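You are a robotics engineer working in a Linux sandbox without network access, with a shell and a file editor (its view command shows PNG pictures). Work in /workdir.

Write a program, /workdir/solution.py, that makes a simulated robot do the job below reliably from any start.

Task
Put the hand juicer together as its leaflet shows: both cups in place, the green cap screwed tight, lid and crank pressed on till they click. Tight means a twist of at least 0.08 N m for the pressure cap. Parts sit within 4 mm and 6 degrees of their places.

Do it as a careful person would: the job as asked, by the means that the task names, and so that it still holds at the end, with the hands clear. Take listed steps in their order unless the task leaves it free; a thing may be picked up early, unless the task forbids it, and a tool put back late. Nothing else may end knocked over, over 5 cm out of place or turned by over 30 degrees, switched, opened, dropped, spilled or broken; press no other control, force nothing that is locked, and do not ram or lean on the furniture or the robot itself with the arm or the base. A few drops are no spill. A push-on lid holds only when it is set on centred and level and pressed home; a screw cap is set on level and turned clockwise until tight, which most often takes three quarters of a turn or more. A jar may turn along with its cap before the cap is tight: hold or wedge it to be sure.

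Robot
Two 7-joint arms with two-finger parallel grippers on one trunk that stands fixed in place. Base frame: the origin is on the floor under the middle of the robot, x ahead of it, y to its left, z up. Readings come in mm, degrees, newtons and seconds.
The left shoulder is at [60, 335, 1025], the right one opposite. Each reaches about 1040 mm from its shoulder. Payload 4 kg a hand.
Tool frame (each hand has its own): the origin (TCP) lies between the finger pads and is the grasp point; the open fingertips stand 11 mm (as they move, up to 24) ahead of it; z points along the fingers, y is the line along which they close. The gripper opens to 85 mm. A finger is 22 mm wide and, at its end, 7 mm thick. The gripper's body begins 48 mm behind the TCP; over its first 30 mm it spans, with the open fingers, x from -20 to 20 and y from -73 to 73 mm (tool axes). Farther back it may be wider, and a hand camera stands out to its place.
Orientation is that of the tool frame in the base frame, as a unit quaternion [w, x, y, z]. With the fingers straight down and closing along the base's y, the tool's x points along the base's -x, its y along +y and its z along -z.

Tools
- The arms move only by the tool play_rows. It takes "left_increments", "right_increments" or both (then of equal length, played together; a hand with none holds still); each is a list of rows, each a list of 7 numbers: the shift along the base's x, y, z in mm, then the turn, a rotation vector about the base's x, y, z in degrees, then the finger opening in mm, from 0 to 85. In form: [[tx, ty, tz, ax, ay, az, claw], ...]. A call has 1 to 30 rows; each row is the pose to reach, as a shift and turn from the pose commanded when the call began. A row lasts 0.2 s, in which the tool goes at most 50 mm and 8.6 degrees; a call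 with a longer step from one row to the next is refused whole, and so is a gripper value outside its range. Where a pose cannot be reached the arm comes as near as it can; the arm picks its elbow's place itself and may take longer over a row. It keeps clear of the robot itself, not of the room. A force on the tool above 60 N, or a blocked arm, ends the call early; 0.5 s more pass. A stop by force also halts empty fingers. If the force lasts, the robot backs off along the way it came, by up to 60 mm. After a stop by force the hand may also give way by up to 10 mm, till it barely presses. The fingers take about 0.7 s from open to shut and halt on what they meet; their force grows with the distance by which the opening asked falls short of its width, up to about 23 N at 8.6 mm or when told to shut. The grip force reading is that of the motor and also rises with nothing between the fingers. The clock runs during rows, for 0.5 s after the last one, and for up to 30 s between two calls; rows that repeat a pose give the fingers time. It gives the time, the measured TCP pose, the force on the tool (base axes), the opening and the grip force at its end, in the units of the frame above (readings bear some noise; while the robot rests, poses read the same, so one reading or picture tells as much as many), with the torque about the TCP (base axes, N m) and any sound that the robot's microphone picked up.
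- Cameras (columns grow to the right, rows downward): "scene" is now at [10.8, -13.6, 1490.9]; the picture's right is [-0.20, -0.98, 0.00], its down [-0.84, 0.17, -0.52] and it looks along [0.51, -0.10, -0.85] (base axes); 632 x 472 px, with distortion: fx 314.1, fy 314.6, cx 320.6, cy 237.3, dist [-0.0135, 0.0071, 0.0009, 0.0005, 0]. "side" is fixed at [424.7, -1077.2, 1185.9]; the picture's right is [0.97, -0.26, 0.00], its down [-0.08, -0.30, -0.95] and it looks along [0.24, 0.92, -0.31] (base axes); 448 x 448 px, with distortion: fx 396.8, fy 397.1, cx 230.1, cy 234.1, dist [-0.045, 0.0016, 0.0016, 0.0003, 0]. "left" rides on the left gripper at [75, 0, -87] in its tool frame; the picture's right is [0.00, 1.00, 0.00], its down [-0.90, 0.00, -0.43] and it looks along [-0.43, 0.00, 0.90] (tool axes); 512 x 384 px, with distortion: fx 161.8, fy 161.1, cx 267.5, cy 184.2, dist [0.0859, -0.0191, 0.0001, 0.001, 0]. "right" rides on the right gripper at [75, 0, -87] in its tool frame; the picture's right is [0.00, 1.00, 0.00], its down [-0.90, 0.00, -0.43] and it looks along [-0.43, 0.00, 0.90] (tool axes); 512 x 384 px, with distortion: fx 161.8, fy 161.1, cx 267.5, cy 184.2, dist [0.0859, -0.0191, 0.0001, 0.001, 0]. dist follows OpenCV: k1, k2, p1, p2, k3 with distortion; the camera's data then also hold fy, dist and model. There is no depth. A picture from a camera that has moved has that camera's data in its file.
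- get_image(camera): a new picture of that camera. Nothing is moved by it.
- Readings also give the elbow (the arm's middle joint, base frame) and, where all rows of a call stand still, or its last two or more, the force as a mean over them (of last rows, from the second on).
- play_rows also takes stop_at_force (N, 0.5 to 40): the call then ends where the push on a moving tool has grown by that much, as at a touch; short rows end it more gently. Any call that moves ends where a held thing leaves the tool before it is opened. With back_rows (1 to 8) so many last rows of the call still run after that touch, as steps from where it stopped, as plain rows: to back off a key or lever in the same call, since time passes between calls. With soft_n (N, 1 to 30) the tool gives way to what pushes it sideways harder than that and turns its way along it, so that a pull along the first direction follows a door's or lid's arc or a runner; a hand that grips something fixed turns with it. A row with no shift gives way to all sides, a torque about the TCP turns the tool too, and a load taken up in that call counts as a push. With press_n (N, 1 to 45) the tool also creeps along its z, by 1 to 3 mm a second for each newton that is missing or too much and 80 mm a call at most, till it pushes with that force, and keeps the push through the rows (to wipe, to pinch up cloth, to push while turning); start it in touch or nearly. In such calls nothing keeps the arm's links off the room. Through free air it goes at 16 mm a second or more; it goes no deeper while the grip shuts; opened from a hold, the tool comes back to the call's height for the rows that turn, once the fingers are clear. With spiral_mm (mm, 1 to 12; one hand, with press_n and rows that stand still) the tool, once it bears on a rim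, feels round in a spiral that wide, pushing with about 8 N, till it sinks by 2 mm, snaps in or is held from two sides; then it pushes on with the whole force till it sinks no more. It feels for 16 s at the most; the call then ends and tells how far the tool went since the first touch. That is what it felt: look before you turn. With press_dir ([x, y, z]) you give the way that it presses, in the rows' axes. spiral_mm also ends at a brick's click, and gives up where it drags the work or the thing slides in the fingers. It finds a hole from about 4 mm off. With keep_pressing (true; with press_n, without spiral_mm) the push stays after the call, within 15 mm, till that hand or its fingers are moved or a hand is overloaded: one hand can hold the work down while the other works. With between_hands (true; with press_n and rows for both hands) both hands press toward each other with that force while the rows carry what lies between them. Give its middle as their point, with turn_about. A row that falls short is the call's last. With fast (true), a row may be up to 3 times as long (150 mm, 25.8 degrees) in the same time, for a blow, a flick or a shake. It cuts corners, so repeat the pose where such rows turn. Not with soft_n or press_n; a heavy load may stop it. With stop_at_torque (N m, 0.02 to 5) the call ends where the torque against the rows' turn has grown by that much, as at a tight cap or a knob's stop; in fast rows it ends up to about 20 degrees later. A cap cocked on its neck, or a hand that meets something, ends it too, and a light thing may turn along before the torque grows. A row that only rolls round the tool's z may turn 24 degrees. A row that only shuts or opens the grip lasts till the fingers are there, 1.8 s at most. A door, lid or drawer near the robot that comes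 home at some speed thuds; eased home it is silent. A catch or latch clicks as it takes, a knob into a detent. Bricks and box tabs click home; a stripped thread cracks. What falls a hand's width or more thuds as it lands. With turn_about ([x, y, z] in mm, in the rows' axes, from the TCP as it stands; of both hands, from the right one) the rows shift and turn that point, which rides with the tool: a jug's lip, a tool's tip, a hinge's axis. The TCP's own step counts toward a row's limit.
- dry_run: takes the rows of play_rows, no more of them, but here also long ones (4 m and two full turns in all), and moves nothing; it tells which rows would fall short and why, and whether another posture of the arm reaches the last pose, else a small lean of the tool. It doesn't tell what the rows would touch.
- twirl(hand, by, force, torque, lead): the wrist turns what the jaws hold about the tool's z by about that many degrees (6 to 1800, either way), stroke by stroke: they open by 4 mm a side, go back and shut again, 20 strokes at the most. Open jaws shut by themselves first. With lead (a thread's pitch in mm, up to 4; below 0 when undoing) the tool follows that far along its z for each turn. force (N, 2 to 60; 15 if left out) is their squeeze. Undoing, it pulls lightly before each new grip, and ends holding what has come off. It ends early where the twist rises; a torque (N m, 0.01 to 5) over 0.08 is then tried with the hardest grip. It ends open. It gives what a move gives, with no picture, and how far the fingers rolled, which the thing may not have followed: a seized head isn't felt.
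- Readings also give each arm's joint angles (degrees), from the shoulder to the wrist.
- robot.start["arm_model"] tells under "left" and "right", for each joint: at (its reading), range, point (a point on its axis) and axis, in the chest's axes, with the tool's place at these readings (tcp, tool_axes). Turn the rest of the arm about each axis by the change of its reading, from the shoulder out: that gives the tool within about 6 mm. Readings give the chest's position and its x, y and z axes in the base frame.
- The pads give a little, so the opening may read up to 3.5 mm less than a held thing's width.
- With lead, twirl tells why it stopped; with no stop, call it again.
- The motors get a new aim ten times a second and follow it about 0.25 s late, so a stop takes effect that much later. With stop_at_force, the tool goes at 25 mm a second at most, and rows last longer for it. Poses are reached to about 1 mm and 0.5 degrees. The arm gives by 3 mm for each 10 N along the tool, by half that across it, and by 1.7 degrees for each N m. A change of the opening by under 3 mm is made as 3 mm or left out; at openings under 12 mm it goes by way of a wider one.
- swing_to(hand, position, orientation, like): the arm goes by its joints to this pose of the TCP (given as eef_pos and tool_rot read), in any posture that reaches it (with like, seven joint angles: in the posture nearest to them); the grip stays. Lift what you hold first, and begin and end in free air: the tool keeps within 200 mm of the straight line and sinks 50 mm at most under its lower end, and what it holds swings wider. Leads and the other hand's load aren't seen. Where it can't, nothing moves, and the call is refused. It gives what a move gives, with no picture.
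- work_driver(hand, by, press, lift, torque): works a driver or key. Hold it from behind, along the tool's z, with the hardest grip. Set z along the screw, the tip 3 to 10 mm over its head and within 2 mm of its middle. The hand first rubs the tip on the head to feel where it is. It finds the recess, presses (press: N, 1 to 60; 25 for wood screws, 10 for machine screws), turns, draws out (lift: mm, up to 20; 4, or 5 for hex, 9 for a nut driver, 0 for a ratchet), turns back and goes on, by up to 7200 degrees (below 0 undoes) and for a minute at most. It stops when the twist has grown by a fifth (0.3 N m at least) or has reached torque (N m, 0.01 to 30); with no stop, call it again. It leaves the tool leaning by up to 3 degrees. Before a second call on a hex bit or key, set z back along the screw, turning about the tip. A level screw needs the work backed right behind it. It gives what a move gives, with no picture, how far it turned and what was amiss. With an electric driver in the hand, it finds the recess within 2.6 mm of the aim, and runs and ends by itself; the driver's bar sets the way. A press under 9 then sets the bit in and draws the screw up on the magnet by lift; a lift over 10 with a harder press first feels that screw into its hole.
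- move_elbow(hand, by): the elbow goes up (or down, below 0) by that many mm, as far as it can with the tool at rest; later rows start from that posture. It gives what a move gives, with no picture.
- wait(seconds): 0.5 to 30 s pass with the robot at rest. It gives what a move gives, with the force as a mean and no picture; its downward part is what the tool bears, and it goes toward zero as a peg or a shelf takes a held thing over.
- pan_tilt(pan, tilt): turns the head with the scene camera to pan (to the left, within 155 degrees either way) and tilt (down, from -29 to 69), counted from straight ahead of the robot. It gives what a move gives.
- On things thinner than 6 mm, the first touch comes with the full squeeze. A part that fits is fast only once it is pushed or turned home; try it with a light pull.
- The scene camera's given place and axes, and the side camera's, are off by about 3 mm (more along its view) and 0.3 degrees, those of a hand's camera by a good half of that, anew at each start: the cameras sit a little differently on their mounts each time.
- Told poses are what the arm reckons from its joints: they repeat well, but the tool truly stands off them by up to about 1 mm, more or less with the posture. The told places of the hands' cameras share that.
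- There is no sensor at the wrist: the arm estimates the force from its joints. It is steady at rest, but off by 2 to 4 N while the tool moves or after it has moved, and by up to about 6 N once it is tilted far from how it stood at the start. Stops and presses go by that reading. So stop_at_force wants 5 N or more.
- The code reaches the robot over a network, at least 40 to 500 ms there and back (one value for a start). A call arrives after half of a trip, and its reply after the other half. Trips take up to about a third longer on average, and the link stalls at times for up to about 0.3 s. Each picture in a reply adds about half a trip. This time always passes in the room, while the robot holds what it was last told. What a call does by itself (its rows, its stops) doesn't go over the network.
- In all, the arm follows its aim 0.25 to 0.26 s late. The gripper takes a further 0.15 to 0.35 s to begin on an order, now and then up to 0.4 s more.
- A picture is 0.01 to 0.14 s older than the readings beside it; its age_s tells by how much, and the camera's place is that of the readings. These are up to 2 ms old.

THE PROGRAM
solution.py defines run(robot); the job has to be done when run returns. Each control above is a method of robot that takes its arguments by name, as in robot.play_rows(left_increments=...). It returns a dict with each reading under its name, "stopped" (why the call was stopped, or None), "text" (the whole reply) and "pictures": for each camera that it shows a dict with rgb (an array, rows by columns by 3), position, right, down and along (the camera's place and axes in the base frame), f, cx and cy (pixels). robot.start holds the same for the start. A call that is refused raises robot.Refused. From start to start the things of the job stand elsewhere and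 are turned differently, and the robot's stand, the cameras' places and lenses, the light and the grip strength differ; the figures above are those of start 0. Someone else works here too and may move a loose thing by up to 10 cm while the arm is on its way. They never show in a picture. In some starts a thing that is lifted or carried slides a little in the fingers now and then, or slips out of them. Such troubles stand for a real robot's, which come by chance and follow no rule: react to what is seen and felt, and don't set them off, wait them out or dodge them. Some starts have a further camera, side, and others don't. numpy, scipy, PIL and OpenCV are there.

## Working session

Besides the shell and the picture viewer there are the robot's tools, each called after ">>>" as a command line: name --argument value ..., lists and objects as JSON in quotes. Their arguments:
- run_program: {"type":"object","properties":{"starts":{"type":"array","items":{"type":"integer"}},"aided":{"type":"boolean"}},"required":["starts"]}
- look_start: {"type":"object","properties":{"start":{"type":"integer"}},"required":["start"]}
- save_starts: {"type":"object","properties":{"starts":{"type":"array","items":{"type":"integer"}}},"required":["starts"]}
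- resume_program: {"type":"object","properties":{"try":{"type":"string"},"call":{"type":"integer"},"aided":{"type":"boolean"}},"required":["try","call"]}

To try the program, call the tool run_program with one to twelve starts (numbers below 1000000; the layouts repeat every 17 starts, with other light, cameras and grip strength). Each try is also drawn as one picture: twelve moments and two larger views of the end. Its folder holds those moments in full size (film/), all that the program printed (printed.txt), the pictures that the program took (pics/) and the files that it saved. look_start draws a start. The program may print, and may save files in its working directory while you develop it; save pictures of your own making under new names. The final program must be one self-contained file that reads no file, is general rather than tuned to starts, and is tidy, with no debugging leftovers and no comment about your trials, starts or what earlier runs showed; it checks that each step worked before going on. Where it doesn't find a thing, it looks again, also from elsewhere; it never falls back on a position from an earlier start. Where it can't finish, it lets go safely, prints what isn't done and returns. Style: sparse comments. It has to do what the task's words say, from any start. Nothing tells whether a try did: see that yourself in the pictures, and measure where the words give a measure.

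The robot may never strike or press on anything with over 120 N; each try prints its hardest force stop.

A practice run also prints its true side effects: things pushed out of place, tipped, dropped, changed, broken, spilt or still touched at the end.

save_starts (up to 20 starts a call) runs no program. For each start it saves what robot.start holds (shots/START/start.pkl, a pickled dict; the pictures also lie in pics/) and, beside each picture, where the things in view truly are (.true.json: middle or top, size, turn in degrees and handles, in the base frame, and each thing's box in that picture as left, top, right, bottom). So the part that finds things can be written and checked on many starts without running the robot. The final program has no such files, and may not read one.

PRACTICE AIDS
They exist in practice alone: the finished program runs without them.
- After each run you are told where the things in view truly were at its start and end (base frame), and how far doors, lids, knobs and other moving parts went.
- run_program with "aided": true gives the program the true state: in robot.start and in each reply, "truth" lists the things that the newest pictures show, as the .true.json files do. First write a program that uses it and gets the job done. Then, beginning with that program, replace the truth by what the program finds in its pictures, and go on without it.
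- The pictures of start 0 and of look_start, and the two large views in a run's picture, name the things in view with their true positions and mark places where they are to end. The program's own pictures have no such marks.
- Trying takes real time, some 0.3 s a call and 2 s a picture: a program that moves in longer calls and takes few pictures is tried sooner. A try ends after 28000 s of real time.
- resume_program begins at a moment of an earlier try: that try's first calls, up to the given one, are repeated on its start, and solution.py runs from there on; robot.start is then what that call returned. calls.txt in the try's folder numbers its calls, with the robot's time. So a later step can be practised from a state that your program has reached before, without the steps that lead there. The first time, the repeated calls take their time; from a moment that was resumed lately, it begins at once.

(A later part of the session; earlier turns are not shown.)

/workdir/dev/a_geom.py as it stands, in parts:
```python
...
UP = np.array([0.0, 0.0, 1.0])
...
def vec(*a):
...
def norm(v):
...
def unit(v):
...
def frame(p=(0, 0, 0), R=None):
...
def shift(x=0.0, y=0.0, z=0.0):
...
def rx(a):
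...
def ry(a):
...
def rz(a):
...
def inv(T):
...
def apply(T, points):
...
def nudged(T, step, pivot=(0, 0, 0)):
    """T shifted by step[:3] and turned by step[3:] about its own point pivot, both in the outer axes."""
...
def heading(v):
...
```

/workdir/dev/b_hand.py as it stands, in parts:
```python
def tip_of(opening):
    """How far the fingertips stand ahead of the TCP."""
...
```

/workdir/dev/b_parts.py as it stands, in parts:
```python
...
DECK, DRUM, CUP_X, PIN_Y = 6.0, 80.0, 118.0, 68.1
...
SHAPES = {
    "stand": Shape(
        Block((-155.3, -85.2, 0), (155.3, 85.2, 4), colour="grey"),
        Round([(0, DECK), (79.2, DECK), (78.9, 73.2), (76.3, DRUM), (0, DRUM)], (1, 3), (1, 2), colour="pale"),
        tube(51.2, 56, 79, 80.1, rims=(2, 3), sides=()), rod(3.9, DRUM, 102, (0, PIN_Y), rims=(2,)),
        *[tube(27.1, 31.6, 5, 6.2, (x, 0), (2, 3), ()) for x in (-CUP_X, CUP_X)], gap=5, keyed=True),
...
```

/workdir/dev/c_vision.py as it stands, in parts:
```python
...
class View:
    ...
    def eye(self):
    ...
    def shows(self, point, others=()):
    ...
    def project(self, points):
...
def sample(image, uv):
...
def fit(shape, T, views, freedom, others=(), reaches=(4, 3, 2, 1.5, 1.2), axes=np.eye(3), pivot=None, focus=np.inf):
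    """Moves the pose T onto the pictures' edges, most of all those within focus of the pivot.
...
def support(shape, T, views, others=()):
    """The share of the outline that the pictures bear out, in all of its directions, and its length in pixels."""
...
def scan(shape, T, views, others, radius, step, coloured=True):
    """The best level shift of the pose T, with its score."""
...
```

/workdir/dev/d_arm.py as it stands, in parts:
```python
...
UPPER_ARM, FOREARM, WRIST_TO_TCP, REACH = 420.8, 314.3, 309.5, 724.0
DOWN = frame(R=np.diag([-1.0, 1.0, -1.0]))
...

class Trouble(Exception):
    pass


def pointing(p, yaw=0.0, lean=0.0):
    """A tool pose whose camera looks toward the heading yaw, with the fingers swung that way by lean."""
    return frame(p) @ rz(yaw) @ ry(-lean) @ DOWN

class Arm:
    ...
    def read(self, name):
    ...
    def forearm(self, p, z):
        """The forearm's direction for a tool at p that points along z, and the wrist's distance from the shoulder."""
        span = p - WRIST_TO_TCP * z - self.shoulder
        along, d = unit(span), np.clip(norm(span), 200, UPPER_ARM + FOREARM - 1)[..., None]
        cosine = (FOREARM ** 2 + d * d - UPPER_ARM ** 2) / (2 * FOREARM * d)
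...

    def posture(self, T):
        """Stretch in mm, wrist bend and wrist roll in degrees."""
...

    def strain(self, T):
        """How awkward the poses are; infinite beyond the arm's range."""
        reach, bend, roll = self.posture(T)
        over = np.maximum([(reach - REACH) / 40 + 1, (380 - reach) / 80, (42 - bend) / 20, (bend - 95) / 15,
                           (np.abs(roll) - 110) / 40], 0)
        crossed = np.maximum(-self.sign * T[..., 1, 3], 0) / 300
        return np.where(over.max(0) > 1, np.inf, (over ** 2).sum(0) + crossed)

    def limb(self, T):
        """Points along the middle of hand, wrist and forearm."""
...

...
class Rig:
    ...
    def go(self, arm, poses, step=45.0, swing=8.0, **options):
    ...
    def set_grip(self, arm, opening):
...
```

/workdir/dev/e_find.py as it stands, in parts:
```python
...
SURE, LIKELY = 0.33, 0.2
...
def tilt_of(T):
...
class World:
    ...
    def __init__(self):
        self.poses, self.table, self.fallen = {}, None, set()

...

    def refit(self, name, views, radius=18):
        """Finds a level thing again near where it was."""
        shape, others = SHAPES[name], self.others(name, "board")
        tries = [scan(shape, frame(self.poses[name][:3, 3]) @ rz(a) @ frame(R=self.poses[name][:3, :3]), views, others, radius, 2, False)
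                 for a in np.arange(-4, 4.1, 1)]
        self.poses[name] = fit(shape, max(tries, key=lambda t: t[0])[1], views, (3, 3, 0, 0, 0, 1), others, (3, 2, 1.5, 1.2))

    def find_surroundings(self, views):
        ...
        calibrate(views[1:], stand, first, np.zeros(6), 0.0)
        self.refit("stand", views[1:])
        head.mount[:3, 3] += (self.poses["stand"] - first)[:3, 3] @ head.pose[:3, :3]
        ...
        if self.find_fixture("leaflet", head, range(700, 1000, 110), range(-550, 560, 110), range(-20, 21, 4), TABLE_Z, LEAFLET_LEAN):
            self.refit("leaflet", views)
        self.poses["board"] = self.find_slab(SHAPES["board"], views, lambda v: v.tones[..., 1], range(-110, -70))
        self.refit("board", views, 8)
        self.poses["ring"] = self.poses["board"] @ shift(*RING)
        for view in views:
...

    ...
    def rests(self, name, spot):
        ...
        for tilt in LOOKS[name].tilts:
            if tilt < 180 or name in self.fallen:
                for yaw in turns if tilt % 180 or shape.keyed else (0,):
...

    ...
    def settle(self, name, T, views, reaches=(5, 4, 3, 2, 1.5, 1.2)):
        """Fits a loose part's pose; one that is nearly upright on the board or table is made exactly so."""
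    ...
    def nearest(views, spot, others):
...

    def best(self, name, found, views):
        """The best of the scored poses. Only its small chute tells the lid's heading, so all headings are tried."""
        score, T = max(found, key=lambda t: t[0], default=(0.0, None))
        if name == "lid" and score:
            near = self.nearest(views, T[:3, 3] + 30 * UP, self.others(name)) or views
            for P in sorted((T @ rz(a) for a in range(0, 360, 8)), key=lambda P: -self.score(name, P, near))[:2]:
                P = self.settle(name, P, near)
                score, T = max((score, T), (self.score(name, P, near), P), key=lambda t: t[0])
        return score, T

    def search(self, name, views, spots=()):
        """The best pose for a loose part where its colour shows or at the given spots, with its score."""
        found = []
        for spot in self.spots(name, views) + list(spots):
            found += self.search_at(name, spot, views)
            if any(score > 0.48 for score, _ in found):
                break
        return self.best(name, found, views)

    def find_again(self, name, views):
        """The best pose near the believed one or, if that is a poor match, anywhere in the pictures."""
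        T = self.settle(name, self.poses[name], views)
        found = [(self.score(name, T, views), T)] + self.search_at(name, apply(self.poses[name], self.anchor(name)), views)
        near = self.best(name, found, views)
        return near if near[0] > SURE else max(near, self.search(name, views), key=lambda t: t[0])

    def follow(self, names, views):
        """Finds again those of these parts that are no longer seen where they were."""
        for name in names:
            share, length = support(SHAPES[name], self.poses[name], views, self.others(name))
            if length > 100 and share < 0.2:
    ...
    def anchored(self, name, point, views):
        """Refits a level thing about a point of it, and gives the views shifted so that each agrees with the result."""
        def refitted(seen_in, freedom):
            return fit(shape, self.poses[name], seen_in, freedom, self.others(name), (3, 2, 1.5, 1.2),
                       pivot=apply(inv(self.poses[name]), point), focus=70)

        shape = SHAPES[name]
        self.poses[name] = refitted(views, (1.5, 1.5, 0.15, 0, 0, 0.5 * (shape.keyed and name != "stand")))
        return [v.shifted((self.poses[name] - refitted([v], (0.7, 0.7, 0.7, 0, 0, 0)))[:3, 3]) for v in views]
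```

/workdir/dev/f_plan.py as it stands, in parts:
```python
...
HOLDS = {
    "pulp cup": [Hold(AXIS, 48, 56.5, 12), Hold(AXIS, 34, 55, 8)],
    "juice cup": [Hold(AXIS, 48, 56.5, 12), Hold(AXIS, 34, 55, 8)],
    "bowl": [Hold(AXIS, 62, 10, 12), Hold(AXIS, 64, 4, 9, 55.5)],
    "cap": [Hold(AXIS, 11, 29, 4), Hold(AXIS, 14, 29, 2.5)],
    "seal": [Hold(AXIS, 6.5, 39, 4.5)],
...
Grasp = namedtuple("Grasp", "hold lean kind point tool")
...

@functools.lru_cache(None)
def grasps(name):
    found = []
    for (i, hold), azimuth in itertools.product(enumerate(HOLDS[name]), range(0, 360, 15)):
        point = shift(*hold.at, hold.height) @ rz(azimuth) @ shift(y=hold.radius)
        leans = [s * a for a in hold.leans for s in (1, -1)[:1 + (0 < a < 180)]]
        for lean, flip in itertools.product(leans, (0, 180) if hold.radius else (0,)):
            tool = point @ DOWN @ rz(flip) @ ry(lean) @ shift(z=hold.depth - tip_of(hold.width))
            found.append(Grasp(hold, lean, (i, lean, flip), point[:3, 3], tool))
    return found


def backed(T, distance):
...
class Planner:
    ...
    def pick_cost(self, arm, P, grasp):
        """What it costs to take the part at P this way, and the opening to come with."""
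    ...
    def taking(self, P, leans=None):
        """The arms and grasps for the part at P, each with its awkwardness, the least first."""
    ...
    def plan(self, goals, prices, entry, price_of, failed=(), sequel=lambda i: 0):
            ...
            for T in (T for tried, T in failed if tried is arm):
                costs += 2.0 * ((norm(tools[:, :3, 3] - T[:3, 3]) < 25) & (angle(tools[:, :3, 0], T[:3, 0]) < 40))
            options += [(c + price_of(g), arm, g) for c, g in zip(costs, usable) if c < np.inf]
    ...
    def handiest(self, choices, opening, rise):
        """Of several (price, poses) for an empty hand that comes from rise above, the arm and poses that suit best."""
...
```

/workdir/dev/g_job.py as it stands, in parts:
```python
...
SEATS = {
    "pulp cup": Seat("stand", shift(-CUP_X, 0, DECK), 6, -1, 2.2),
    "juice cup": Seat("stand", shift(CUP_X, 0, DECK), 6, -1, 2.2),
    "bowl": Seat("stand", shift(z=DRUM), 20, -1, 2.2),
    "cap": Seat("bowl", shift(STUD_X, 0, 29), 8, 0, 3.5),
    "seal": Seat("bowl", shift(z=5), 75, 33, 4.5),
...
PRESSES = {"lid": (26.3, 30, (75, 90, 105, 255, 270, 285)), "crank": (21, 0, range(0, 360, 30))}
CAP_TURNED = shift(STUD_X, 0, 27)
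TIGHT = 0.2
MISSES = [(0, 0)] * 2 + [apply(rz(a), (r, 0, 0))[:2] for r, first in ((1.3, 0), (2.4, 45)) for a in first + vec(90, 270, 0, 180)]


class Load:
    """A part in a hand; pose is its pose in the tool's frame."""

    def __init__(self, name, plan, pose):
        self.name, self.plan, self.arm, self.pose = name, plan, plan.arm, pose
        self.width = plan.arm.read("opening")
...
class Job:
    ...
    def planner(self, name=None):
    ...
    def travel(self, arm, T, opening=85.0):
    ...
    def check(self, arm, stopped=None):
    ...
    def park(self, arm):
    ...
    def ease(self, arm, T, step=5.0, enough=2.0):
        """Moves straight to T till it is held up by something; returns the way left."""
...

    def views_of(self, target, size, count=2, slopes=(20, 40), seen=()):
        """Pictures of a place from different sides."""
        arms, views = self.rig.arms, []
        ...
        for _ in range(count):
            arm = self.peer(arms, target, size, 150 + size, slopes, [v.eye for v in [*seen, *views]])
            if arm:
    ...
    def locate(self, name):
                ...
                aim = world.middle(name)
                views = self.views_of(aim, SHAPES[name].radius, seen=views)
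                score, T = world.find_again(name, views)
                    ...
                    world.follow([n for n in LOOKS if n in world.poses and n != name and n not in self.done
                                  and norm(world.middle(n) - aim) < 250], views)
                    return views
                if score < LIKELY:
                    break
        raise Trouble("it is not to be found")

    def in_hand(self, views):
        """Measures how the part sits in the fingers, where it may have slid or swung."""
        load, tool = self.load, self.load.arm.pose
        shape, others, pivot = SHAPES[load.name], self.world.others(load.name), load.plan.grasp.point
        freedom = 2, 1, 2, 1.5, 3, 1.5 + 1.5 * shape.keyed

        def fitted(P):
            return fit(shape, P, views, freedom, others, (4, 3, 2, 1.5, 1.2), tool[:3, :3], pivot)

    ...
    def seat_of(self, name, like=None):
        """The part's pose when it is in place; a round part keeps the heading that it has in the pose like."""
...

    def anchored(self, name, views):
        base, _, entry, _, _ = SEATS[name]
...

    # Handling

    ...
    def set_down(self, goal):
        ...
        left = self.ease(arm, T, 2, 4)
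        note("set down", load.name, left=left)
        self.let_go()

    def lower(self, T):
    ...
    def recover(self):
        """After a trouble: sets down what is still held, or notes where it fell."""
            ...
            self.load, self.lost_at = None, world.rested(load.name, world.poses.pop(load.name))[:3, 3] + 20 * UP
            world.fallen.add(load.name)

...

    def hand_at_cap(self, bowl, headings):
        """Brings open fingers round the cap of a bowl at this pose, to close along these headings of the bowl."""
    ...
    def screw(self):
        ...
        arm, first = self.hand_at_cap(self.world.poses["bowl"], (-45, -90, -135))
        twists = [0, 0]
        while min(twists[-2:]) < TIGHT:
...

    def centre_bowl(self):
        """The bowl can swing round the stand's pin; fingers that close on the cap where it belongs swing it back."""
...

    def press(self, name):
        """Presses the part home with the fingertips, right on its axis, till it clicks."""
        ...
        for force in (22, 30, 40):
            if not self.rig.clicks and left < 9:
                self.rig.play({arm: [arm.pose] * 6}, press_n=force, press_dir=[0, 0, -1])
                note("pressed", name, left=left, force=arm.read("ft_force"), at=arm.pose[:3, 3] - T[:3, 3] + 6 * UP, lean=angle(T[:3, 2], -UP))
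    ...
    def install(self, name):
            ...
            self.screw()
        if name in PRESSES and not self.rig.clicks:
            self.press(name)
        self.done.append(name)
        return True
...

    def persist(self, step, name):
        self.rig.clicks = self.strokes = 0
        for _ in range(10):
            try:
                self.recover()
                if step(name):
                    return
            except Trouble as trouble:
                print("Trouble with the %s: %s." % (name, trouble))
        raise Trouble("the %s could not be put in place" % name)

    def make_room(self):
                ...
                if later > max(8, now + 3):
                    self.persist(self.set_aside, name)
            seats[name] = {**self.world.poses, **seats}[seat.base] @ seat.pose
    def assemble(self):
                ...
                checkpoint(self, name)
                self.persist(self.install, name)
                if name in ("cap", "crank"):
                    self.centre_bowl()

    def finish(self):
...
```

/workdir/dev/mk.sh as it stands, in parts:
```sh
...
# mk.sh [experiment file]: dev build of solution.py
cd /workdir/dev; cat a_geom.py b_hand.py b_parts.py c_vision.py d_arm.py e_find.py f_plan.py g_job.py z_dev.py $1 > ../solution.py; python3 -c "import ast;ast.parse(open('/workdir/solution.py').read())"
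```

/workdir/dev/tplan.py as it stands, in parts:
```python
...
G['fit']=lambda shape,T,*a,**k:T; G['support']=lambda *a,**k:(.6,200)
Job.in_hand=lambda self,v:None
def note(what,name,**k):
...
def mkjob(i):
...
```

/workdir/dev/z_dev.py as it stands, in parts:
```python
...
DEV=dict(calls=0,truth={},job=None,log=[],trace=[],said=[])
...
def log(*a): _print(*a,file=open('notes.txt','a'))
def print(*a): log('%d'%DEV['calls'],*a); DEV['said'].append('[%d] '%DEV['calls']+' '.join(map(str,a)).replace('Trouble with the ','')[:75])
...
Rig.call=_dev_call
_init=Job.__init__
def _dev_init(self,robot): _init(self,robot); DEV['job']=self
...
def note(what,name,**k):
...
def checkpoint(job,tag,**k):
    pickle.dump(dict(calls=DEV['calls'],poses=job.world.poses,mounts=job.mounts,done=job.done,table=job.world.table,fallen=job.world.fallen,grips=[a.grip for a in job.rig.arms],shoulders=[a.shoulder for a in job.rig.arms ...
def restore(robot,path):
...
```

View /workdir/pics/s.png

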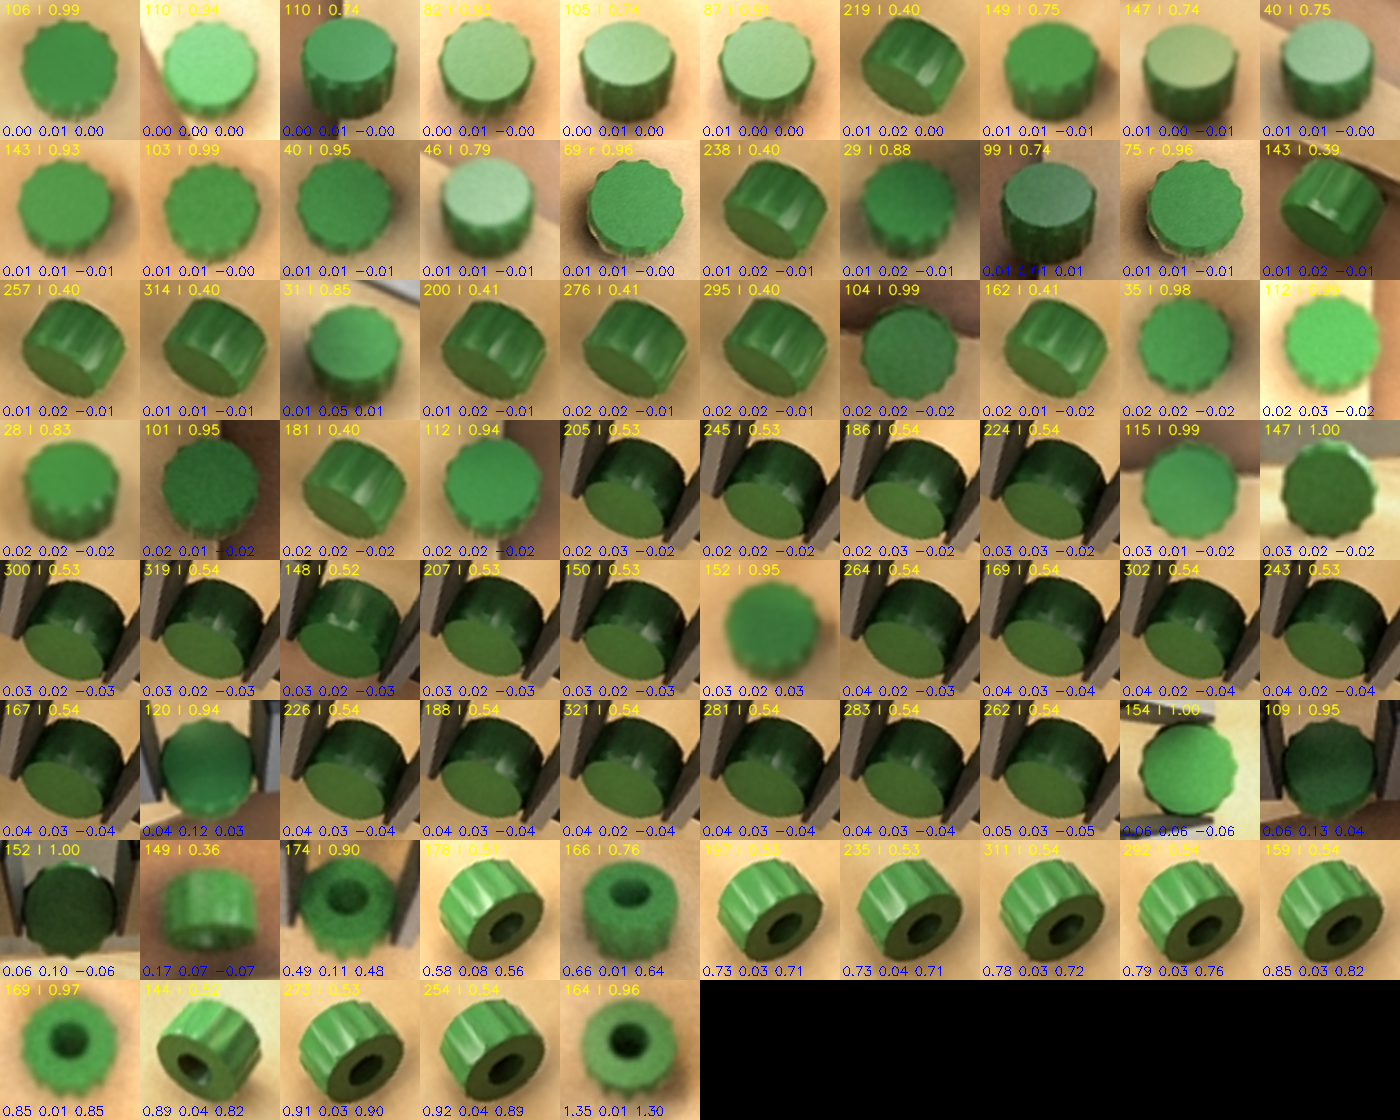

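```bash
cd /workdir/dev; cp -r /workdir/dev /tmp/dev_bak1; cat > ed.py <<'E'
def rep(f,a,b,n=1):
    s=open(f).read(); assert s.count(a)>=1,(f,a[:60]); assert s.count(a)==n,(f,s.count(a),a[:60]); open(f,'w').write(s.replace(a,b))
def between(f,a,b,new):
    s=open(f).read(); i=s.index(a); j=s.index(b,i); open(f,'w').write(s[:i]+new+s[j:])
E
cat > t.py <<'E'
from ed import *
# arm envelope
rep('d_arm.py','''    def strain(self, T):
        """How awkward the poses are; infinite beyond the arm's range."""
        reach, bend, roll = self.posture(T)
        over = np.maximum([(reach - REACH) / 40 + 1, (380 - reach) / 80, (42 - bend) / 20, (bend - 95) / 15,
                           (np.abs(roll) - 110) / 40], 0)
''','''    def cramped(self, wrist):
        """By how much the wrist is too near the body."""
        return 190 + 0.35 * np.maximum(100 - self.sign * wrist[..., 1], 0) - wrist[..., 0]

    def strain(self, T):
        """How awkward the poses are; infinite beyond the arm's range."""
        (reach, bend, roll), wrist = self.posture(T), T[..., :3, 3] - WRIST_TO_TCP * T[..., :3, 2]
        over = np.maximum([(reach - REACH) / 40 + 1, (410 - reach) / 80, (48 - bend) / 20, (bend - 95) / 15,
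                           (np.abs(roll) - 110) / 40, self.cramped(wrist) / 60 + 1, -self.sign * wrist[..., 1] / 110 - 1], 0)
''')
rep('d_arm.py','''        span = p - WRIST_TO_TCP * z - self.shoulder
        excess =''','''        p = p + vec(max(self.cramped(p - WRIST_TO_TCP * z), 0), 0, 0)
        span = p - WRIST_TO_TCP * z - self.shoulder
        excess =''')
rep('d_arm.py','''class Trouble(Exception):
    pass
''','''class Trouble(Exception):
    tries = 1


class Lost(Trouble):
    tries = 4
''')
# cap ends, flips
rep('e_find.py','''    def best(self, name, found, views):
        """The best of the scored poses. Only its small chute tells the lid's heading, so all headings are tried."""
        score, T = max(found, key=lambda t: t[0], default=(0.0, None))
        if name == "lid" and score:
            near = self.nearest(views, T[:3, 3] + 30 * UP, self.others(name)) or views
            for P in sorted((T @ rz(a) for a in range(0, 360, 8)), key=lambda P: -self.score(name, P, near))[:2]:
                P = self.settle(name, P, near)
                score, T = max((score, T), (self.score(name, P, near), P), key=lambda t: t[0])
        return score, T
''','''    def best(self, name, found, views):
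        """The best of the scored poses, or one that looks much like it: a lid turned round, a cup end for end."""
        score, T = max(found, key=lambda t: t[0], default=(0.0, None))
        if score:
            near, twins = self.nearest(views, T[:3, 3] + 30 * UP, self.others(name)) or views, []
            if name == "lid":
                twins = sorted((T @ rz(a) for a in range(0, 360, 8)), key=lambda P: -self.score(name, P, near))[:2]
            elif name.endswith("cup") and tilt_of(T) > 60:
                twins = [T @ shift(z=SHAPES[name].hull[:, 2].max()) @ rx(180)]
            for P in (self.settle(name, P, near) for P in twins):
                score, T = max((score, T), (self.score(name, P, near), P), key=lambda t: t[0])
        return score, T

    def orient_cap(self, views):
        """Turns the cap's pose end for end if its hole shows at the wrong end; returns whether an end was seen."""
        T, votes = self.poses["cap"], []
        flipped = T @ shift(z=18) @ rx(180)
        disc = np.array([apply(rz(a), (r, 0, 0)) for r in (1.5, 4, 8.5, 10.5) for a in range(0, 360, 30)])
        slope = disc + UP
        for view, (end, sign) in itertools.product(views, ((T, 1), (flipped, -1))):
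            facing = end[:3, 2] @ unit(end[:3, 3] - view.eye)
            if facing > 0.45 and all(view.shows(p, self.others("cap")) for p in apply(end, disc[36::3])):
                tone = sample(view.tones[..., 1], view.project(apply(end, disc)))
                odd = tone[:24] - slope[:24] @ np.linalg.lstsq(slope[24:], tone[24:], rcond=None)[0]
                votes.append(facing * sign * np.sign(np.sqrt(np.mean(odd ** 2)) - 0.16))
        note("ends", "cap", votes=votes)
        if sum(votes) < 0:
            self.poses["cap"] = self.settle("cap", flipped, views, (2, 1.5, 1.2))
        return bool(votes)
''')
rep('e_find.py','''    def refit(self, name, views, radius=18):
        """Finds a level thing again near where it was."""
        shape, others = SHAPES[name], self.others(name, "board")
        tries = [scan(shape, frame(self.poses[name][:3, 3]) @ rz(a) @ frame(R=self.poses[name][:3, :3]), views, others, radius, 2, False)
                 for a in np.arange(-4, 4.1, 1)]
        self.poses[name] = fit(shape, max(tries, key=lambda t: t[0])[1], views, (3, 3, 0, 0, 0, 1), others, (3, 2, 1.5, 1.2))
''','''    def refitted(self, name, views, radius=18, swing=4):
        """The pose of a level thing near where it was."""
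        shape, others, T = SHAPES[name], self.others(name, "board"), self.poses[name]
        tries = [scan(shape, nudged(T, np.r_[0, 0, 0, 0, 0, a]), views, others, radius, 2, False) for a in np.linspace(-swing, swing, 9)]
        return fit(shape, max(tries, key=lambda t: t[0])[1], views, (3, 3, 0, 0, 0, swing / 4), others, (3, 2, 1.5, 1.2))
''')
rep('e_find.py','self.refit("stand", views[1:])','self.poses["stand"] = self.refitted("stand", views[1:])')
rep('e_find.py','self.refit("leaflet", views)','self.poses["leaflet"] = self.refitted("leaflet", views)')
rep('e_find.py','self.refit("board", views, 8)','self.poses["board"] = self.refitted("board", views, 8)')
rep('e_find.py','''        def refitted(seen_in, freedom):
            return fit(shape, self.poses[name]''','''        def fitted(seen_in, freedom):
            return fit(shape, self.poses[name]''')
rep('e_find.py','= refitted(views, (1.5','= fitted(views, (1.5')
rep('e_find.py','- refitted([v]','- fitted([v]')
rep('e_find.py','self.table, self.fallen =','self.table, self.upset =')
rep('e_find.py','name in self.fallen','name in self.upset')
rep('g_job.py','world.fallen.add','world.upset.add')
rep('z_dev.py','job.world.fallen','job.world.upset',2)
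rep('f_plan.py','''@functools.lru_cache(None)
def grasps(name):
    found = []
    for (i, hold), azimuth in itertools.product(enumerate(HOLDS[name]), range(0, 360, 15)):
        point = shift(*hold.at, hold.height) @ rz(azimuth) @ shift(y=hold.radius)
        leans = [s * a for a in hold.leans for s in (1, -1)[:1 + (0 < a < 180)]]
        for lean, flip in itertools.product(leans, (0, 180) if hold.radius else (0,)):
            tool = point @ DOWN @ rz(flip) @ ry(lean) @ shift(z=hold.depth - tip_of(hold.width))
            found.append(Grasp(hold, lean, (i, lean, flip), point[:3, 3], tool))
    return found
''','''def grasp_by(name, index, azimuth, lean, flip):
    hold = HOLDS[name][index]
    point = shift(*hold.at, hold.height) @ rz(azimuth) @ shift(y=hold.radius)
    tool = point @ DOWN @ rz(flip) @ ry(lean) @ shift(z=hold.depth - tip_of(hold.width))
    return Grasp(hold, lean, (index, lean, flip), point[:3, 3], tool)


@functools.lru_cache(None)
def grasps(name):
    return [grasp_by(name, i, azimuth, sign * lean, flip) for i, hold in enumerate(HOLDS[name]) for azimuth in range(0, 360, 15)
            for lean in hold.leans for sign in (1, -1)[:1 + (0 < lean < 180)] for flip in (0, 180)[:1 + (hold.radius > 0)]]
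''')
rep('f_plan.py','costs += 2.0 * ((norm','costs += 3.0 * ((norm')
g='g_job.py'
rep(g,'''TIGHT = 0.2
''','''TIGHT = 0.2
# For the parts that can swing in their seats: the pivot, and the handle that swings them back with its pose, hold and azimuth.
Swing = namedtuple("Swing", "pivot handle pose hold azimuth")
SWINGS = {
    "bowl": Swing(vec(0, PIN_Y, 0), "cap", CAP_TURNED, 0, 33),
    "lid": Swing(vec(0, 0, 0), "lid", np.eye(4), 0, 90),
    "crank": Swing(vec(0, 0, 0), "crank", np.eye(4), 1, 90),
}
''')
rep(g,'''slopes=(20, 40), seen=()):
        """Pictures of a place from different sides."""''','''slopes=(20, 40), shun=()):
        """Pictures of a place from different sides, if possible not from the points to shun."""''')
rep(g,'[v.eye for v in [*seen, *views]])','[*shun, *(v.eye for v in views)])')
rep(g,'SHAPES[name].radius, seen=views)','SHAPES[name].radius, shun=[v.eye for v in views])')
rep(g,'''                                  and norm(world.middle(n) - aim) < 250], views)
                    return views
                if score < LIKELY:
                    break
        raise Trouble("it is not to be found")
''','''                                  and norm(world.middle(n) - aim) < 250], views)
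                    return self.see_cap_end(views) if name == "cap" else views
                if score < LIKELY:
                    break
        raise Lost("it is not to be found")

    def see_cap_end(self, views):
        """Only its hole tells the cap's ends apart, so the pictures have to show one of them."""
        while not self.world.orient_cap(views) and len(views) < 5:
            middle, axis = self.world.middle("cap"), self.world.poses["cap"][:3, 2]
            flanks = [middle + UP + side * np.cross(axis, UP) for side in (-1, 1)]
            views = views + self.views_of(middle, 20, 1, (45, 60), flanks + [v.eye for v in views[2:]])
        return views
''')
between(g,'    def anchored(self','    # Handling','''    def swung(self, name, degrees):
        return nudged(self.seat_of(name), np.r_[0, 0, 0, 0, 0, degrees], SWINGS[name].pivot)

    def carry(self, name, T):
        """Gives a thing a new pose, and with it the parts that are in place on it."""
        poses = self.world.poses
        for rider in self.done:
            if SEATS[rider].base == name:
                self.carry(rider, T @ inv(poses[name]) @ poses[rider])
        poses[name] = T

    def keep_track(self, views):
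        """Makes sure that the stand is still where it was."""
        world, stand = self.world, SHAPES["stand"]
        share, length = support(stand, world.poses["stand"], views, world.others("stand"))
        note("track", "stand", share=share, length=length)
        if length > 400 and share < 0.2:
            T = world.refitted("stand", views, 106, 12)
            if support(stand, T, views, world.others("stand"))[0] > max(0.25, 1.8 * share):
                self.carry("stand", T)
                raise Trouble("the stand has moved")

    def anchored(self, name, views):
        base, _, entry, _, _ = SEATS[name]
        self.keep_track(views)
        return self.world.anchored(base, self.seat_of(name)[:3, 3] + UP * entry, views)

    def seated(self, name, views):
        """Measures how the part sits in its place; returns whether it does."""
        world, shape = self.world, SHAPES[name]
        if norm(world.poses[name][:3, 3] - self.seat_of(name)[:3, 3]) > 15:
            return False
        views = self.anchored(name, views)
        seat, others = self.seat_of(name), world.others(name)
        starts = [self.swung(name, a) for a in (0, -3, 3, -6, 6)] if name in SWINGS else [seat]
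        fits = [fit(shape, P, views, (3, 3, 2, 2, 2, 3 * shape.keyed), others) for P in starts + [world.poses[name]]]
        share, T = max(((support(shape, P, views, others)[0], P) for P in fits), key=lambda t: t[0])
        off, pivot = inv(seat) @ T, SWINGS[name].pivot if name in SWINGS else 0 * UP
        yaw = heading(off[:3, 0]) * shape.keyed
        good = (share > 0.15 and norm((apply(off, pivot) - pivot)[:2]) < SEATS[name].slack and abs(off[2, 3]) < 3.5
                and tilt_of(off) < 4.5 + 4.5 * (name == "crank") and abs(yaw) < 9)
        if good or name not in self.done:
            self.carry(name, seat @ shift(*off[:2, 3]) @ rz(yaw) if good else T)
        note("seated" if good else "NOT SEATED", name, share=share, off=off[:3, 3], tilt=tilt_of(off), yaw=yaw)
        return good

''')
rep(g,'''        note("set down", load.name, left=left)
''','''        note("set down", load.name, left=left)
        self.world.upset.add(load.name)
''')
between(g,'    def hand_at_cap(self','        twists = [0, 0]','''    def hand_round(self, name, P, hold, azimuths, leans=(0,)):
        """Brings open fingers round a part at P, so that they can roll through these azimuths; returns the arm and its pose."""
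        choices = [(abs(lean) / 8, [P @ grasp_by(name, hold, a + flip, lean, 0).tool for a in azimuths])
                   for flip in (0, 180) for lean in leans]
        opening = HOLDS[name][hold].width + 15
        arm, poses = self.planner(name).handiest(choices, opening, 45)
        self.park(arm.other)
        self.travel(arm, backed(poses[0], 45), opening)
        if self.ease(arm, poses[0]) > 2:
            raise Trouble("the hand met something on its way")
        return arm, poses[0]

    def screw(self):
        """Turns the cap clockwise, stroke by stroke, till it twice resists with well over the twist asked."""
        arm, first = self.hand_round("cap", self.world.poses["bowl"] @ CAP_TURNED, 0, (45, 0, -45))
''')
between(g,'    def centre_bowl(self','    def press(self','''    def inspect(self, name):
        return self.seated(name, self.views_of(self.world.middle(name), SHAPES[name].radius * 0.8, 2, (30, 45)))

    def true_up(self, name):
        """Fingers that close on a part's handle where that belongs swing the part back, should it have turned."""
        _, handle, pose, hold, azimuth = SWINGS[name]
        aim = 0.0
        for attempt in range(4):
            off = inv(self.seat_of(name)) @ self.world.poses[name]
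            yaw, aside = heading(off[:3, 0]), norm(off[:2, 3]) * (name == "bowl")
            note("true?", name, yaw=yaw, aside=aside)
            if max(abs(yaw) / 2.2, aside / 1.8) < (1, 1, 1.3, 2)[attempt]:
                return True
            aim -= 0.7 * yaw * (attempt > 0)
            arm, _ = self.hand_round(handle, self.swung(name, aim) @ pose, hold, (azimuth,), (0, -8, 8, -16, 16, -24, 24))
            opening = arm.grip
            self.rig.set_grip(arm, 0)
            self.rig.set_grip(arm, opening)
            self.check(arm, self.rig.go(arm, [backed(arm.pose, 45)], 12))
            if not self.inspect(name):
                break
        return False

    def centre(self, name):
        return self.inspect(name) and self.true_up(name)

''')
rep(g,'''            if not self.rig.clicks and left < 9:
''','''            if left < 9 and (force == 22 or not self.rig.clicks):
''')
rep(g,'''        if name in PRESSES and not self.rig.clicks:
            self.press(name)
''','''        if name in PRESSES:
            if not caught and not self.true_up(name):
                return False
            self.press(name)
''')
rep(g,'''        for _ in range(10):
            try:
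                self.recover()
                if step(name):
                    return
            except Trouble as trouble:
                print("Trouble with the %s: %s." % (name, trouble))
        raise Trouble("the %s could not be put in place" % name)
''','''        while tries > 0:
            try:
                self.recover()
                if step(name):
                    return True
                tries -= 1
            except Trouble as trouble:
                print("Trouble with the %s: %s." % (name, trouble))
                tries -= trouble.tries
        return False
''')
rep(g,'def persist(self, step, name):','def persist(self, step, name, tries):')
rep(g,'self.persist(self.set_aside, name)','self.persist(self.set_aside, name, 4)')
rep(g,'''                self.persist(self.install, name)
                if name in ("cap", "crank"):
                    self.centre_bowl()
''','''                if not self.persist(self.install, name, 12):
                    raise Trouble("the %s could not be put in place" % name)
                if name in ("cap", "crank") and not self.persist(self.centre, "bowl", 3):
                    print("The bowl may be off its middle.")
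''')
rep('z_dev.py','_init=Job.__init__','''def _reaches(self,arm,poses):
    rows=self.rows(arm,arm.pose,poses[::-(len(poses)//30+1)][::-1]); DEV['calls']+=1
    try: t=self.robot.dry_run(**{arm.side+'_increments':rows})['text']
    except self.robot.Refused as e: log('   dry refused',e); return True
    if 'fall short' in t: log('   [%d] of %d: %s'%(DEV['calls'],len(rows),t[:230]))
    DEV['calls']-=1
    return 'fall short' not in t
Rig.reaches=_reaches
_init=Job.__init__''')
rep('tplan.py','Job.in_hand=','World.orient_cap=lambda s,v:True; Job.in_hand=')
E
python3 t.py; grep -n "dry_run" ../runs/029_start85/calls.txt | head -3; head -5 ../runs/029_start85/calls.txt; time python3 tplan.py
```

```text
24:24 65.3 s dry_run
27:27 69.2 s dry_run
30:30 74.1 s dry_run
1 5.5 s play_rows
2 6.9 s pan_tilt
3 7.2 s get_image
4 11.4 s play_rows
5 11.7 s get_image
0: pul:l(0, 0) 0.0, jui:r(0, 0) 0.0, bow:l(0, 12) 2.1, cap:l(0, 16) 1.8, sea:r(0, 0) 0.0, str:r(1, -90)>[ 641. -374.] 13.5, str:r(0, 8) 4.2, aug:r(0, 8) 0.8, lid:r(0, 12) 1.4, press0, pus:r(0, 8) 1.9, cra:r(0, 45)>[ 681. -395.] 7.2, cra:r(0, 8) 1.0, press8 | 498s sim, 21s cpu
1: pul:l(0, 0) 0.0, jui:r(0, 8) 0.8, NOWATCH, bow:l(0, 12) 1.8, cap:l(0, 16) 1.9, sea:l(0, 8) 2.3, str:r(1, 90)>[ 724. -346.] 11.9, str:r(0, 45)>[ 724. -313.] 3.5, str:r(0, 0) 1.2, aug:r(0, 8) 1.1, lid:r(0, -20) 3.1, press8, pus:r(0, 12) 2.4, cra:l(1, -62)>[586. 202.] 6.2, cra:l(0, 16) 3.4, press8 | 522s sim, 23s cpu
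2: pul:r(0, 0) 0.4, jui:r(0, 0) 0.0, bow:l(0, 8) 1.6, cap:l(0, 8) 0.8, sea:r(0, 0) 0.5, str:r(0, 0) 1.2, aug:r(0, 0) 0.6, lid:r(0, 8) 1.0, press0, pus:r(0, 8) 4.9, cra:l(1, 90)>[469. 218.] 10.6, cra:l(1, 55)>[474. 214.] 3.4, cra:r(0, 8) 2.3, press0 | 509s sim, 21s cpu
3: pul:l(0, -12) 1.6, NOWATCH, jui:r(0, 110)>[ 573. -376.] 8.5, jui:r(0, -24) 8.6, NOWATCH, bow:l(0, 0) 0.1, cap:l(0, 90)>[469. 228.] 7.4, cap:l(0, -24) 6.2, sea:r(0, 0) 0.0, str:r(1, 70)>[ 556. -315.] 9.4, str:r(0, 35)>[ 573. -344.] 2.1, str:r(0, 0) 1.2, aug:r(0, 0) 0.0, lid:r(0, 0) 0.1, press0, pus:r(0, 0) 1.1, cra:l(1, 70)>[444. 272.] 9.4, cra:l(0, 0) 0.8, press0 | 578s sim, 22s cpu
4: pul:l(0, 0) 0.6, jui:l(0, 0) 0.6, bow:l(0, 0) 0.0, cap:l(0, 0) 0.0, sea:l(0, 0) 0.1, str:r(2, 62)>[ 584. -136.] 6.3, str:r(0, 0) 1.6, aug:l(0, 0) 0.9, lid:r(0, -12) 2.3, press0, pus:l(0, 0) 0.8, cra:l(1, -55)>[440. 366.] 5.3, cra:l(0, 0) 0.8, press0 | 544s sim, 18s cpu
5: pul:l(0, 0) 0.0, jui:r(0, 0) 0.0, bow:l(0, 8) 1.2, cap:l(0, 0) 0.0, sea:r(0, 0) 0.4, str:r(0, 0) 1.2, aug:r(0, 8) 0.9, lid:r(0, 12) 1.9, press8, pus:r(0, 12) 2.3, cra:l(1, -90)>[556. 199.] 11.2, cra:l(1, 45)>[488. 220.] 2.3, cra:l(0, -20) 2.8, NOWATCH, press8 | 511s sim, 19s cpu
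6: pul:l(0, 0) 0.0, jui:r(0, 0) 0.0, bow:l(0, 0) 0.0, cap:l(0, 0) 0.1, Trouble with the seal: there is no way to take it., Trouble with the seal: there is no way to take it., Trouble with the seal: there is no way to take it., Trouble with the seal: there is no way to take it., Trouble with the seal: there is no way to take it., Trouble with the seal: there is no way to take it., Trouble with the seal: there is no way to take it., Trouble with the seal: there is no way to take it., Trouble with the seal: there is no way to take it., Trouble with the seal: there is no way to take it., Trouble with the seal: there is no way to take it., Trouble with the seal: there is no way to take it., STOP the seal could not be put in place | 274s sim, 12s cpu
7: pul:l(0, 0) 0.1, NOWATCH, jui:r(0, 0) 0.7, bow:l(0, 8) 1.7, cap:r(0, 0) 0.0, sea:r(0, 0) 0.2, str:r(0, 0) 1.2, aug:r(0, 0) 0.0, lid:r(0, 0) 0.0, press0, pus:r(0, 0) 0.9, cra:l(1, -125)>[457. 118.] 10.3, cra:l(1, -45)>[441. 183.] 2.1, cra:r(0, 0) 1.5, press0 | 515s sim, 19s cpu
8: pul:l(0, 0) 0.4, jui:r(0, -125)>[ 526. -173.] 9.3, jui:r(0, -24) 5.0, NOWATCH, bow:l(0, 0) 0.1, cap:l(0, 0) 0.0, sea:l(0, 0) 0.4, str:r(0, 0) 1.2, aug:r(0, 8) 1.0, lid:r(0, 8) 2.2, press0, pus:l(0, 0) 1.0, cra:r(0, 45)>[ 638. -257.] 5.7, cra:r(0, 0) 1.1, press0 | 528s sim, 16s cpu
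9: pul:l(0, 0) 0.3, jui:r(0, 0) 0.1, bow:l(0, 0) 0.5, cap:l(0, 0) 0.3, sea:r(0, 0) 0.4, str:r(0, 0) 1.2, aug:r(0, 0) 0.1, lid:r(0, 8) 1.4, press0, pus:r(0, 8) 1.8, cra:r(0, 0) 0.2, press0 | 452s sim, 13s cpu
10: pul:l(0, 0) 0.7, NOWATCH, jui:r(0, 0) 0.3, bow:l(0, 0) 0.1, cap:l(0, 0) 0.1, sea:r(0, 8) 1.9, NOWATCH, str:r(0, 0) 1.2, aug:r(0, 0) 0.1, lid:r(0, 8) 0.8, press0, pus:r(0, 0) 1.0, cra:l(1, -110)>[496. 249.] 10.8, cra:l(1, 35)>[429. 270.] 2.2, cra:l(0, 0) 1.3, press0 | 523s sim, 19s cpu
11: pul:l(0, -8) 0.9, NOWATCH, jui:r(0, 0) 0.0, NOWATCH, bow:l(0, 0) 0.1, cap:l(0, 0) 0.4, sea:r(0, 0) 0.5, str:l(1, 70)>[495. 303.] 8.3, str:l(0, 8) 4.2, aug:r(0, 0) 0.0, lid:r(0, 0) 0.0, press0, pus:r(0, 0) 1.2, cra:l(1, -45)>[443. 282.] 4.2, cra:l(0, 0) 0.9, press0 | 510s sim, 16s cpu
12: cap:r(1, 16)>[521.  41.] 7.0, pul:l(0, 0) 0.0, jui:r(0, 0) 0.0, bow:l(0, 8) 1.1, cap:l(0, 0) 0.1, sea:l(0, 8) 1.4, str:r(0, 8) 3.1, aug:r(0, 16) 1.8, lid:r(0, 20) 3.0, press16, pus:l(0, 20) 3.5, cra:r(1, 62)>[ 793. -294.] 7.8, cra:r(0, 16) 1.8, press16 | 516s sim, 27s cpu
13: pul:r(0, 12) 2.3, jui:r(0, 16) 2.4, bow:l(0, 8) 1.0, cap:r(0, 8) 2.3, sea:l(0, 8) 1.6, str:r(0, 0) 1.6, aug:r(0, 12) 1.5, lid:r(0, 8) 1.0, press8, pus:l(0, 8) 2.4, cra:r(1, -55)>[488.  -8.] 3.6, cra:l(0, 16) 2.1, press16 | 508s sim, 17s cpu
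14: pul:l(0, -125)>[699. 320.] 8.4, pul:l(0, -24) 5.5, jui:r(0, 0) 0.0, bow:l(0, 0) 0.0, cap:l(0, -70)>[461. 232.] 9.2, cap:l(0, -24) 6.2, sea:r(0, 0) 0.4, str:r(0, 0) 1.2, aug:r(0, 8) 1.3, lid:r(0, 16) 2.7, press0, pus:l(0, 8) 1.9, cra:r(1, 62)>[ 688. -250.] 8.0, cra:r(0, 8) 1.2, press8 | 567s sim, 21s cpu
15: pul:l(0, 0) 0.0, NOWATCH, jui:r(0, 0) 0.0, NOWATCH, bow:l(0, 0) 0.1, cap:l(0, -8) 0.9, NOWATCH, sea:l(0, 0) 0.1, str:r(0, 0) 1.2, aug:r(0, 0) 0.2, lid:r(0, -8) 1.9, press0, pus:l(0, 0) 1.2, cra:l(1, 90)>[448. 320.] 11.3, cra:l(1, -62)>[451. 343.] 4.8, cra:l(0, 0) 0.7, press0 | 500s sim, 18s cpu
16: pul:l(0, 0) 0.4, jui:r(0, 0) 0.0, bow:l(0, 0) 0.0, cap:l(0, 0) 0.0, sea:l(0, 0) 0.3, str:r(0, 8) 3.9, aug:l(0, 0) 0.5, lid:r(0, 24) 4.6, press0, pus:l(0, 8) 3.8, cra:l(1, -45)>[453. 381.] 3.3, cra:l(0, 0) 0.7, press0 | 510s sim, 15s cpu
real	2m45.801s
user	5m13.398s
sys	0m0.856s
```

```bash
cd /workdir/dev; cat > t.py <<'E'
from ed import *
rep('z_dev.py',"    DEV['calls']-=1\n","")
between('d_arm.py','        over = np.maximum([(reach - REACH)','    def limb(','''        hard = np.maximum([(reach - REACH) / 40 + 1, (bend - 95) / 15, (np.abs(roll) - 110) / 40], 0)
        soft = np.maximum([(400 - reach) / 65, (48 - bend) / 18, self.cramped(wrist) / 60 + 1, -self.sign * wrist[..., 1] / 110 - 1], 0)
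        cost = (hard ** 2).sum(0) + (soft ** 4).sum(0) + np.maximum(-self.sign * T[..., 1, 3], 0) / 300
        return np.where((hard.max(0) > 1) | (soft.max(0) > 1.5), np.inf, cost)

''')
E
python3 t.py; cat > t.py <<'E'
from tplan import *
np.set_printoptions(precision=0,suppress=True,linewidth=200)
job=mkjob(6); W=job.world; print(W.poses['seal'][:3,3],W.poses['seal'][:3,2]*100)
p=job.planner('seal')
for c,a,g in p.taking(W.poses['seal'])[:400]:
    pc=p.pick_cost(a,W.poses['seal'],g)[0]
    if pc<np.inf: T=W.poses['seal']@g.tool; print('%.1f %.1f'%(c,pc),a.side,g.kind,np.array(a.posture(T)),apply(T,(0,0,-309)))
E
python3 t.py | head -12; python3 tplan.py 6 15 11 3
```

```text
[323. 208. 750.] [-54.  -2.  84.]
0.0 0.1 left (0, -45, 0) [396.  54. -52.] [ 366.   86. 1057.]
0.2 0.2 left (0, 45, 0) [396.  54. 128.] [ 366.   86. 1057.]
0.3 2.1 left (0, -35, 0) [353.  52. -63.] [ 289.   68. 1051.]
0.3 2.2 left (0, 35, 0) [353.  52. 117.] [ 289.   68. 1051.]
0.5 0.6 left (0, 55, 0) [446.  64. 137.] [ 416.   68. 1036.]
0.5 0.0 left (0, -35, 0) [344.  45. -66.] [ 314.  107. 1068.]
0.5 0.1 left (0, 35, 0) [344.  45. 114.] [ 314.  107. 1068.]
0.6 0.9 left (0, 62, 0) [479.  71. 141.] [ 450.   58. 1017.]
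0.8 2.9 left (0, 70, 0) [514.  80. 145.] [486.  50. 990.]
1.1 0.9 right (0, 62, 0) [ 556.   41. -135.] [ 450.   58. 1017.]
1.2 0.7 right (0, 55, 0) [ 540.   34. -126.] [ 416.   68. 1036.]
6: pul:l(0, 0) 0.0, jui:r(0, 0) 0.0, bow:l(0, 0) 0.0, cap:l(0, 0) 0.0, sea:r(0, 24) 11.2, str:r(0, 0) 1.6, aug:l(0, 0) 0.1, lid:r(0, 8) 2.5, press0, pus:r(0, 8) 2.7, cra:r(0, -20) 9.2, press0 | 494s sim, 16s cpu
15: pul:l(0, 0) 0.0, jui:r(0, 0) 0.0, bow:l(0, 0) 0.0, cap:l(0, 0) 0.8, sea:l(0, 0) 0.0, str:r(0, 0) 1.2, aug:r(0, 0) 0.2, lid:r(0, -8) 1.9, press0, pus:l(0, 0) 1.2, cra:l(1, 90)>[448. 320.] 11.1, cra:l(1, -62)>[451. 343.] 4.8, cra:l(0, 0) 0.5, press0 | 532s sim, 22s cpu
11: pul:l(0, 0) 0.7, NOWATCH, jui:r(0, 0) 0.0, NOWATCH, bow:l(0, 0) 0.1, cap:l(0, 0) 0.2, sea:r(0, 0) 0.5, str:l(1, 70)>[495. 303.] 8.3, str:l(0, 8) 4.1, aug:r(0, 0) 0.0, lid:r(0, 0) 0.0, press0, pus:r(0, 0) 1.0, cra:l(1, -45)>[443. 282.] 4.0, cra:l(0, 0) 0.7, press0 | 513s sim, 18s cpu
3: pul:l(0, -12) 1.3, NOWATCH, jui:r(0, 110)>[ 573. -376.] 8.5, jui:r(0, -24) 8.6, NOWATCH, bow:l(0, 0) 0.1, cap:l(0, 90)>[469. 228.] 7.4, cap:l(0, -24) 6.2, sea:r(0, 0) 0.0, str:r(1, 70)>[ 556. -315.] 9.4, str:r(0, 35)>[ 573. -344.] 2.1, str:r(0, 0) 1.2, aug:r(0, 0) 0.0, lid:r(0, 0) 0.0, press0, pus:r(0, 0) 0.9, cra:l(1, 70)>[444. 272.] 8.8, cra:l(0, 0) 0.6, press0 | 568s sim, 22s cpu
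```

```bash
cd /workdir/dev; grep -E "seal|crank" ../runs/029_start91/notes.txt | cut -c1-200 | head -30; grep -c "out of reach" ../runs/029*/notes.txt
```

```text
23 33s surveyed seal: score=0.61 err[0.1 -0.3 1.1] tilt 33:32
23 33s surveyed crank: score=0.52 err[-0.1 -1.0 0.2] tilt 84:86
232 463s located seal: score=0.68 by=1.80 err[-0.3 0.6 -0.4] tilt 32:31
232 463s plan seal: arm=right kind=[0 0 0] cost=1.64 final=True opening=61 goal=[513.3 95.8 870.3] err[-0.3 0.6 -0.4] tilt 32:31
234 Trouble with the seal: the right arm cannot get there.
238 477s located seal: score=0.69 by=0.32 err[-0.6 0.6 -0.4] tilt 32:31
238 477s plan seal: arm=right kind=[0 0 0] cost=1.66 final=True opening=61 goal=[513.3 95.8 870.3] err[-0.6 0.6 -0.4] tilt 32:31
242 489s pregrasp seal: score=0.72 err[-0.6 0.6 -0.4] tilt 32:31
245 496s gripped seal: width=36.70 expected=39 err[-0.5 -0.5 -0.3] tilt 32:31
247 498s in hand seal: support=[0.63 184.6] moved=[-3.5 -0.88 3.5 -0.25 -2.4 -0.01] err[-0.6 -0.2 -5.3] tilt 29:31
251 509s in hand seal: support=[0.47 295.7] moved=[3.1 -0.83 -3.5 -0.59 3.0 -0.01] err[-2.1 -1.0 -0.6] tilt 3:2
254 518s lowered seal: left=0.66 force=[-0.60 1.5 -0.20] err[-1.9 -0.8 -0.5] tilt 0:1
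261 534s seated seal: share=0.71 off=[-0.12 -0.54 -0.69] tilt=0.51 yaw=-0.00 err[-1.9 -0.9 0.7] tilt 0:0
384 795s located crank: score=0.55 by=1.28 err[-0.3 -0.7 -1.0] tilt 85:86
384 795s plan crank: arm=right kind=[0 -24 0] cost=8.54 final=True opening=48 goal=[513.4 97.1 975.2] err[-0.3 -0.7 -1.0] tilt 85:86
389 Trouble with the crank: the right arm was stopped: stopped in row 4 (right hand): the arm was blocked (upper arm on something outside); the commanded pose is now the measured one.
398 844s located crank: score=0.59 by=2.64 err[0.4 -0.2 -1.3] tilt 87:86
398 844s plan crank: arm=left kind=[0 -16 0] cost=9.65 final=True opening=48 goal=[513.4 97.1 975.2] err[0.4 -0.2 -1.3] tilt 87:86
401 852s pregrasp crank: score=0.34 err[0.4 -0.2 -1.3] tilt 87:86
404 859s gripped crank: width=26.70 expected=26 err[-1.5 -1.0 -1.1] tilt 87:85
406 860s in hand crank: support=[0.60 145.1] moved=[3.3 0.80 -0.82 0.06 1.6 0.77] err[-1.0 -1.1 1.6] tilt 88:85
413 882s in hand crank: support=[0.54 322.8] moved=[-0.41 3.1 1.6 -0.10 -1.1 -0.04] err[-1.5 -1.0 0.9] tilt 1:3 yaw -1.2
416 890s lowered crank: left=2.44 force=[-0.20 -1.3 5.2] err[-1.5 -1.2 0.8] tilt 0:2 yaw -1.2
423 905s seated crank: share=0.56 off=[-0.06 0.43 -0.13] tilt=2.23 yaw=0.05 err[-0.3 0.0 1.2] tilt 0:4 yaw 0.7
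428 917s pressed crank: left=4.32 force=[-1.2 2.9 21.9] at=[0.72 -1.1 -1.2] lean=0.00 err[-1.3 1.0 1.2] tilt 0:0 yaw 0.7
../runs/029_start85/notes.txt:1
../runs/029_start86/notes.txt:2
../runs/029_start88/notes.txt:1
../runs/029_start89/notes.txt:3
../runs/029_start91/notes.txt:8
../runs/029_start93/notes.txt:4
../runs/029_start98/notes.txt:2
../runs/029_start99/notes.txt:2
```

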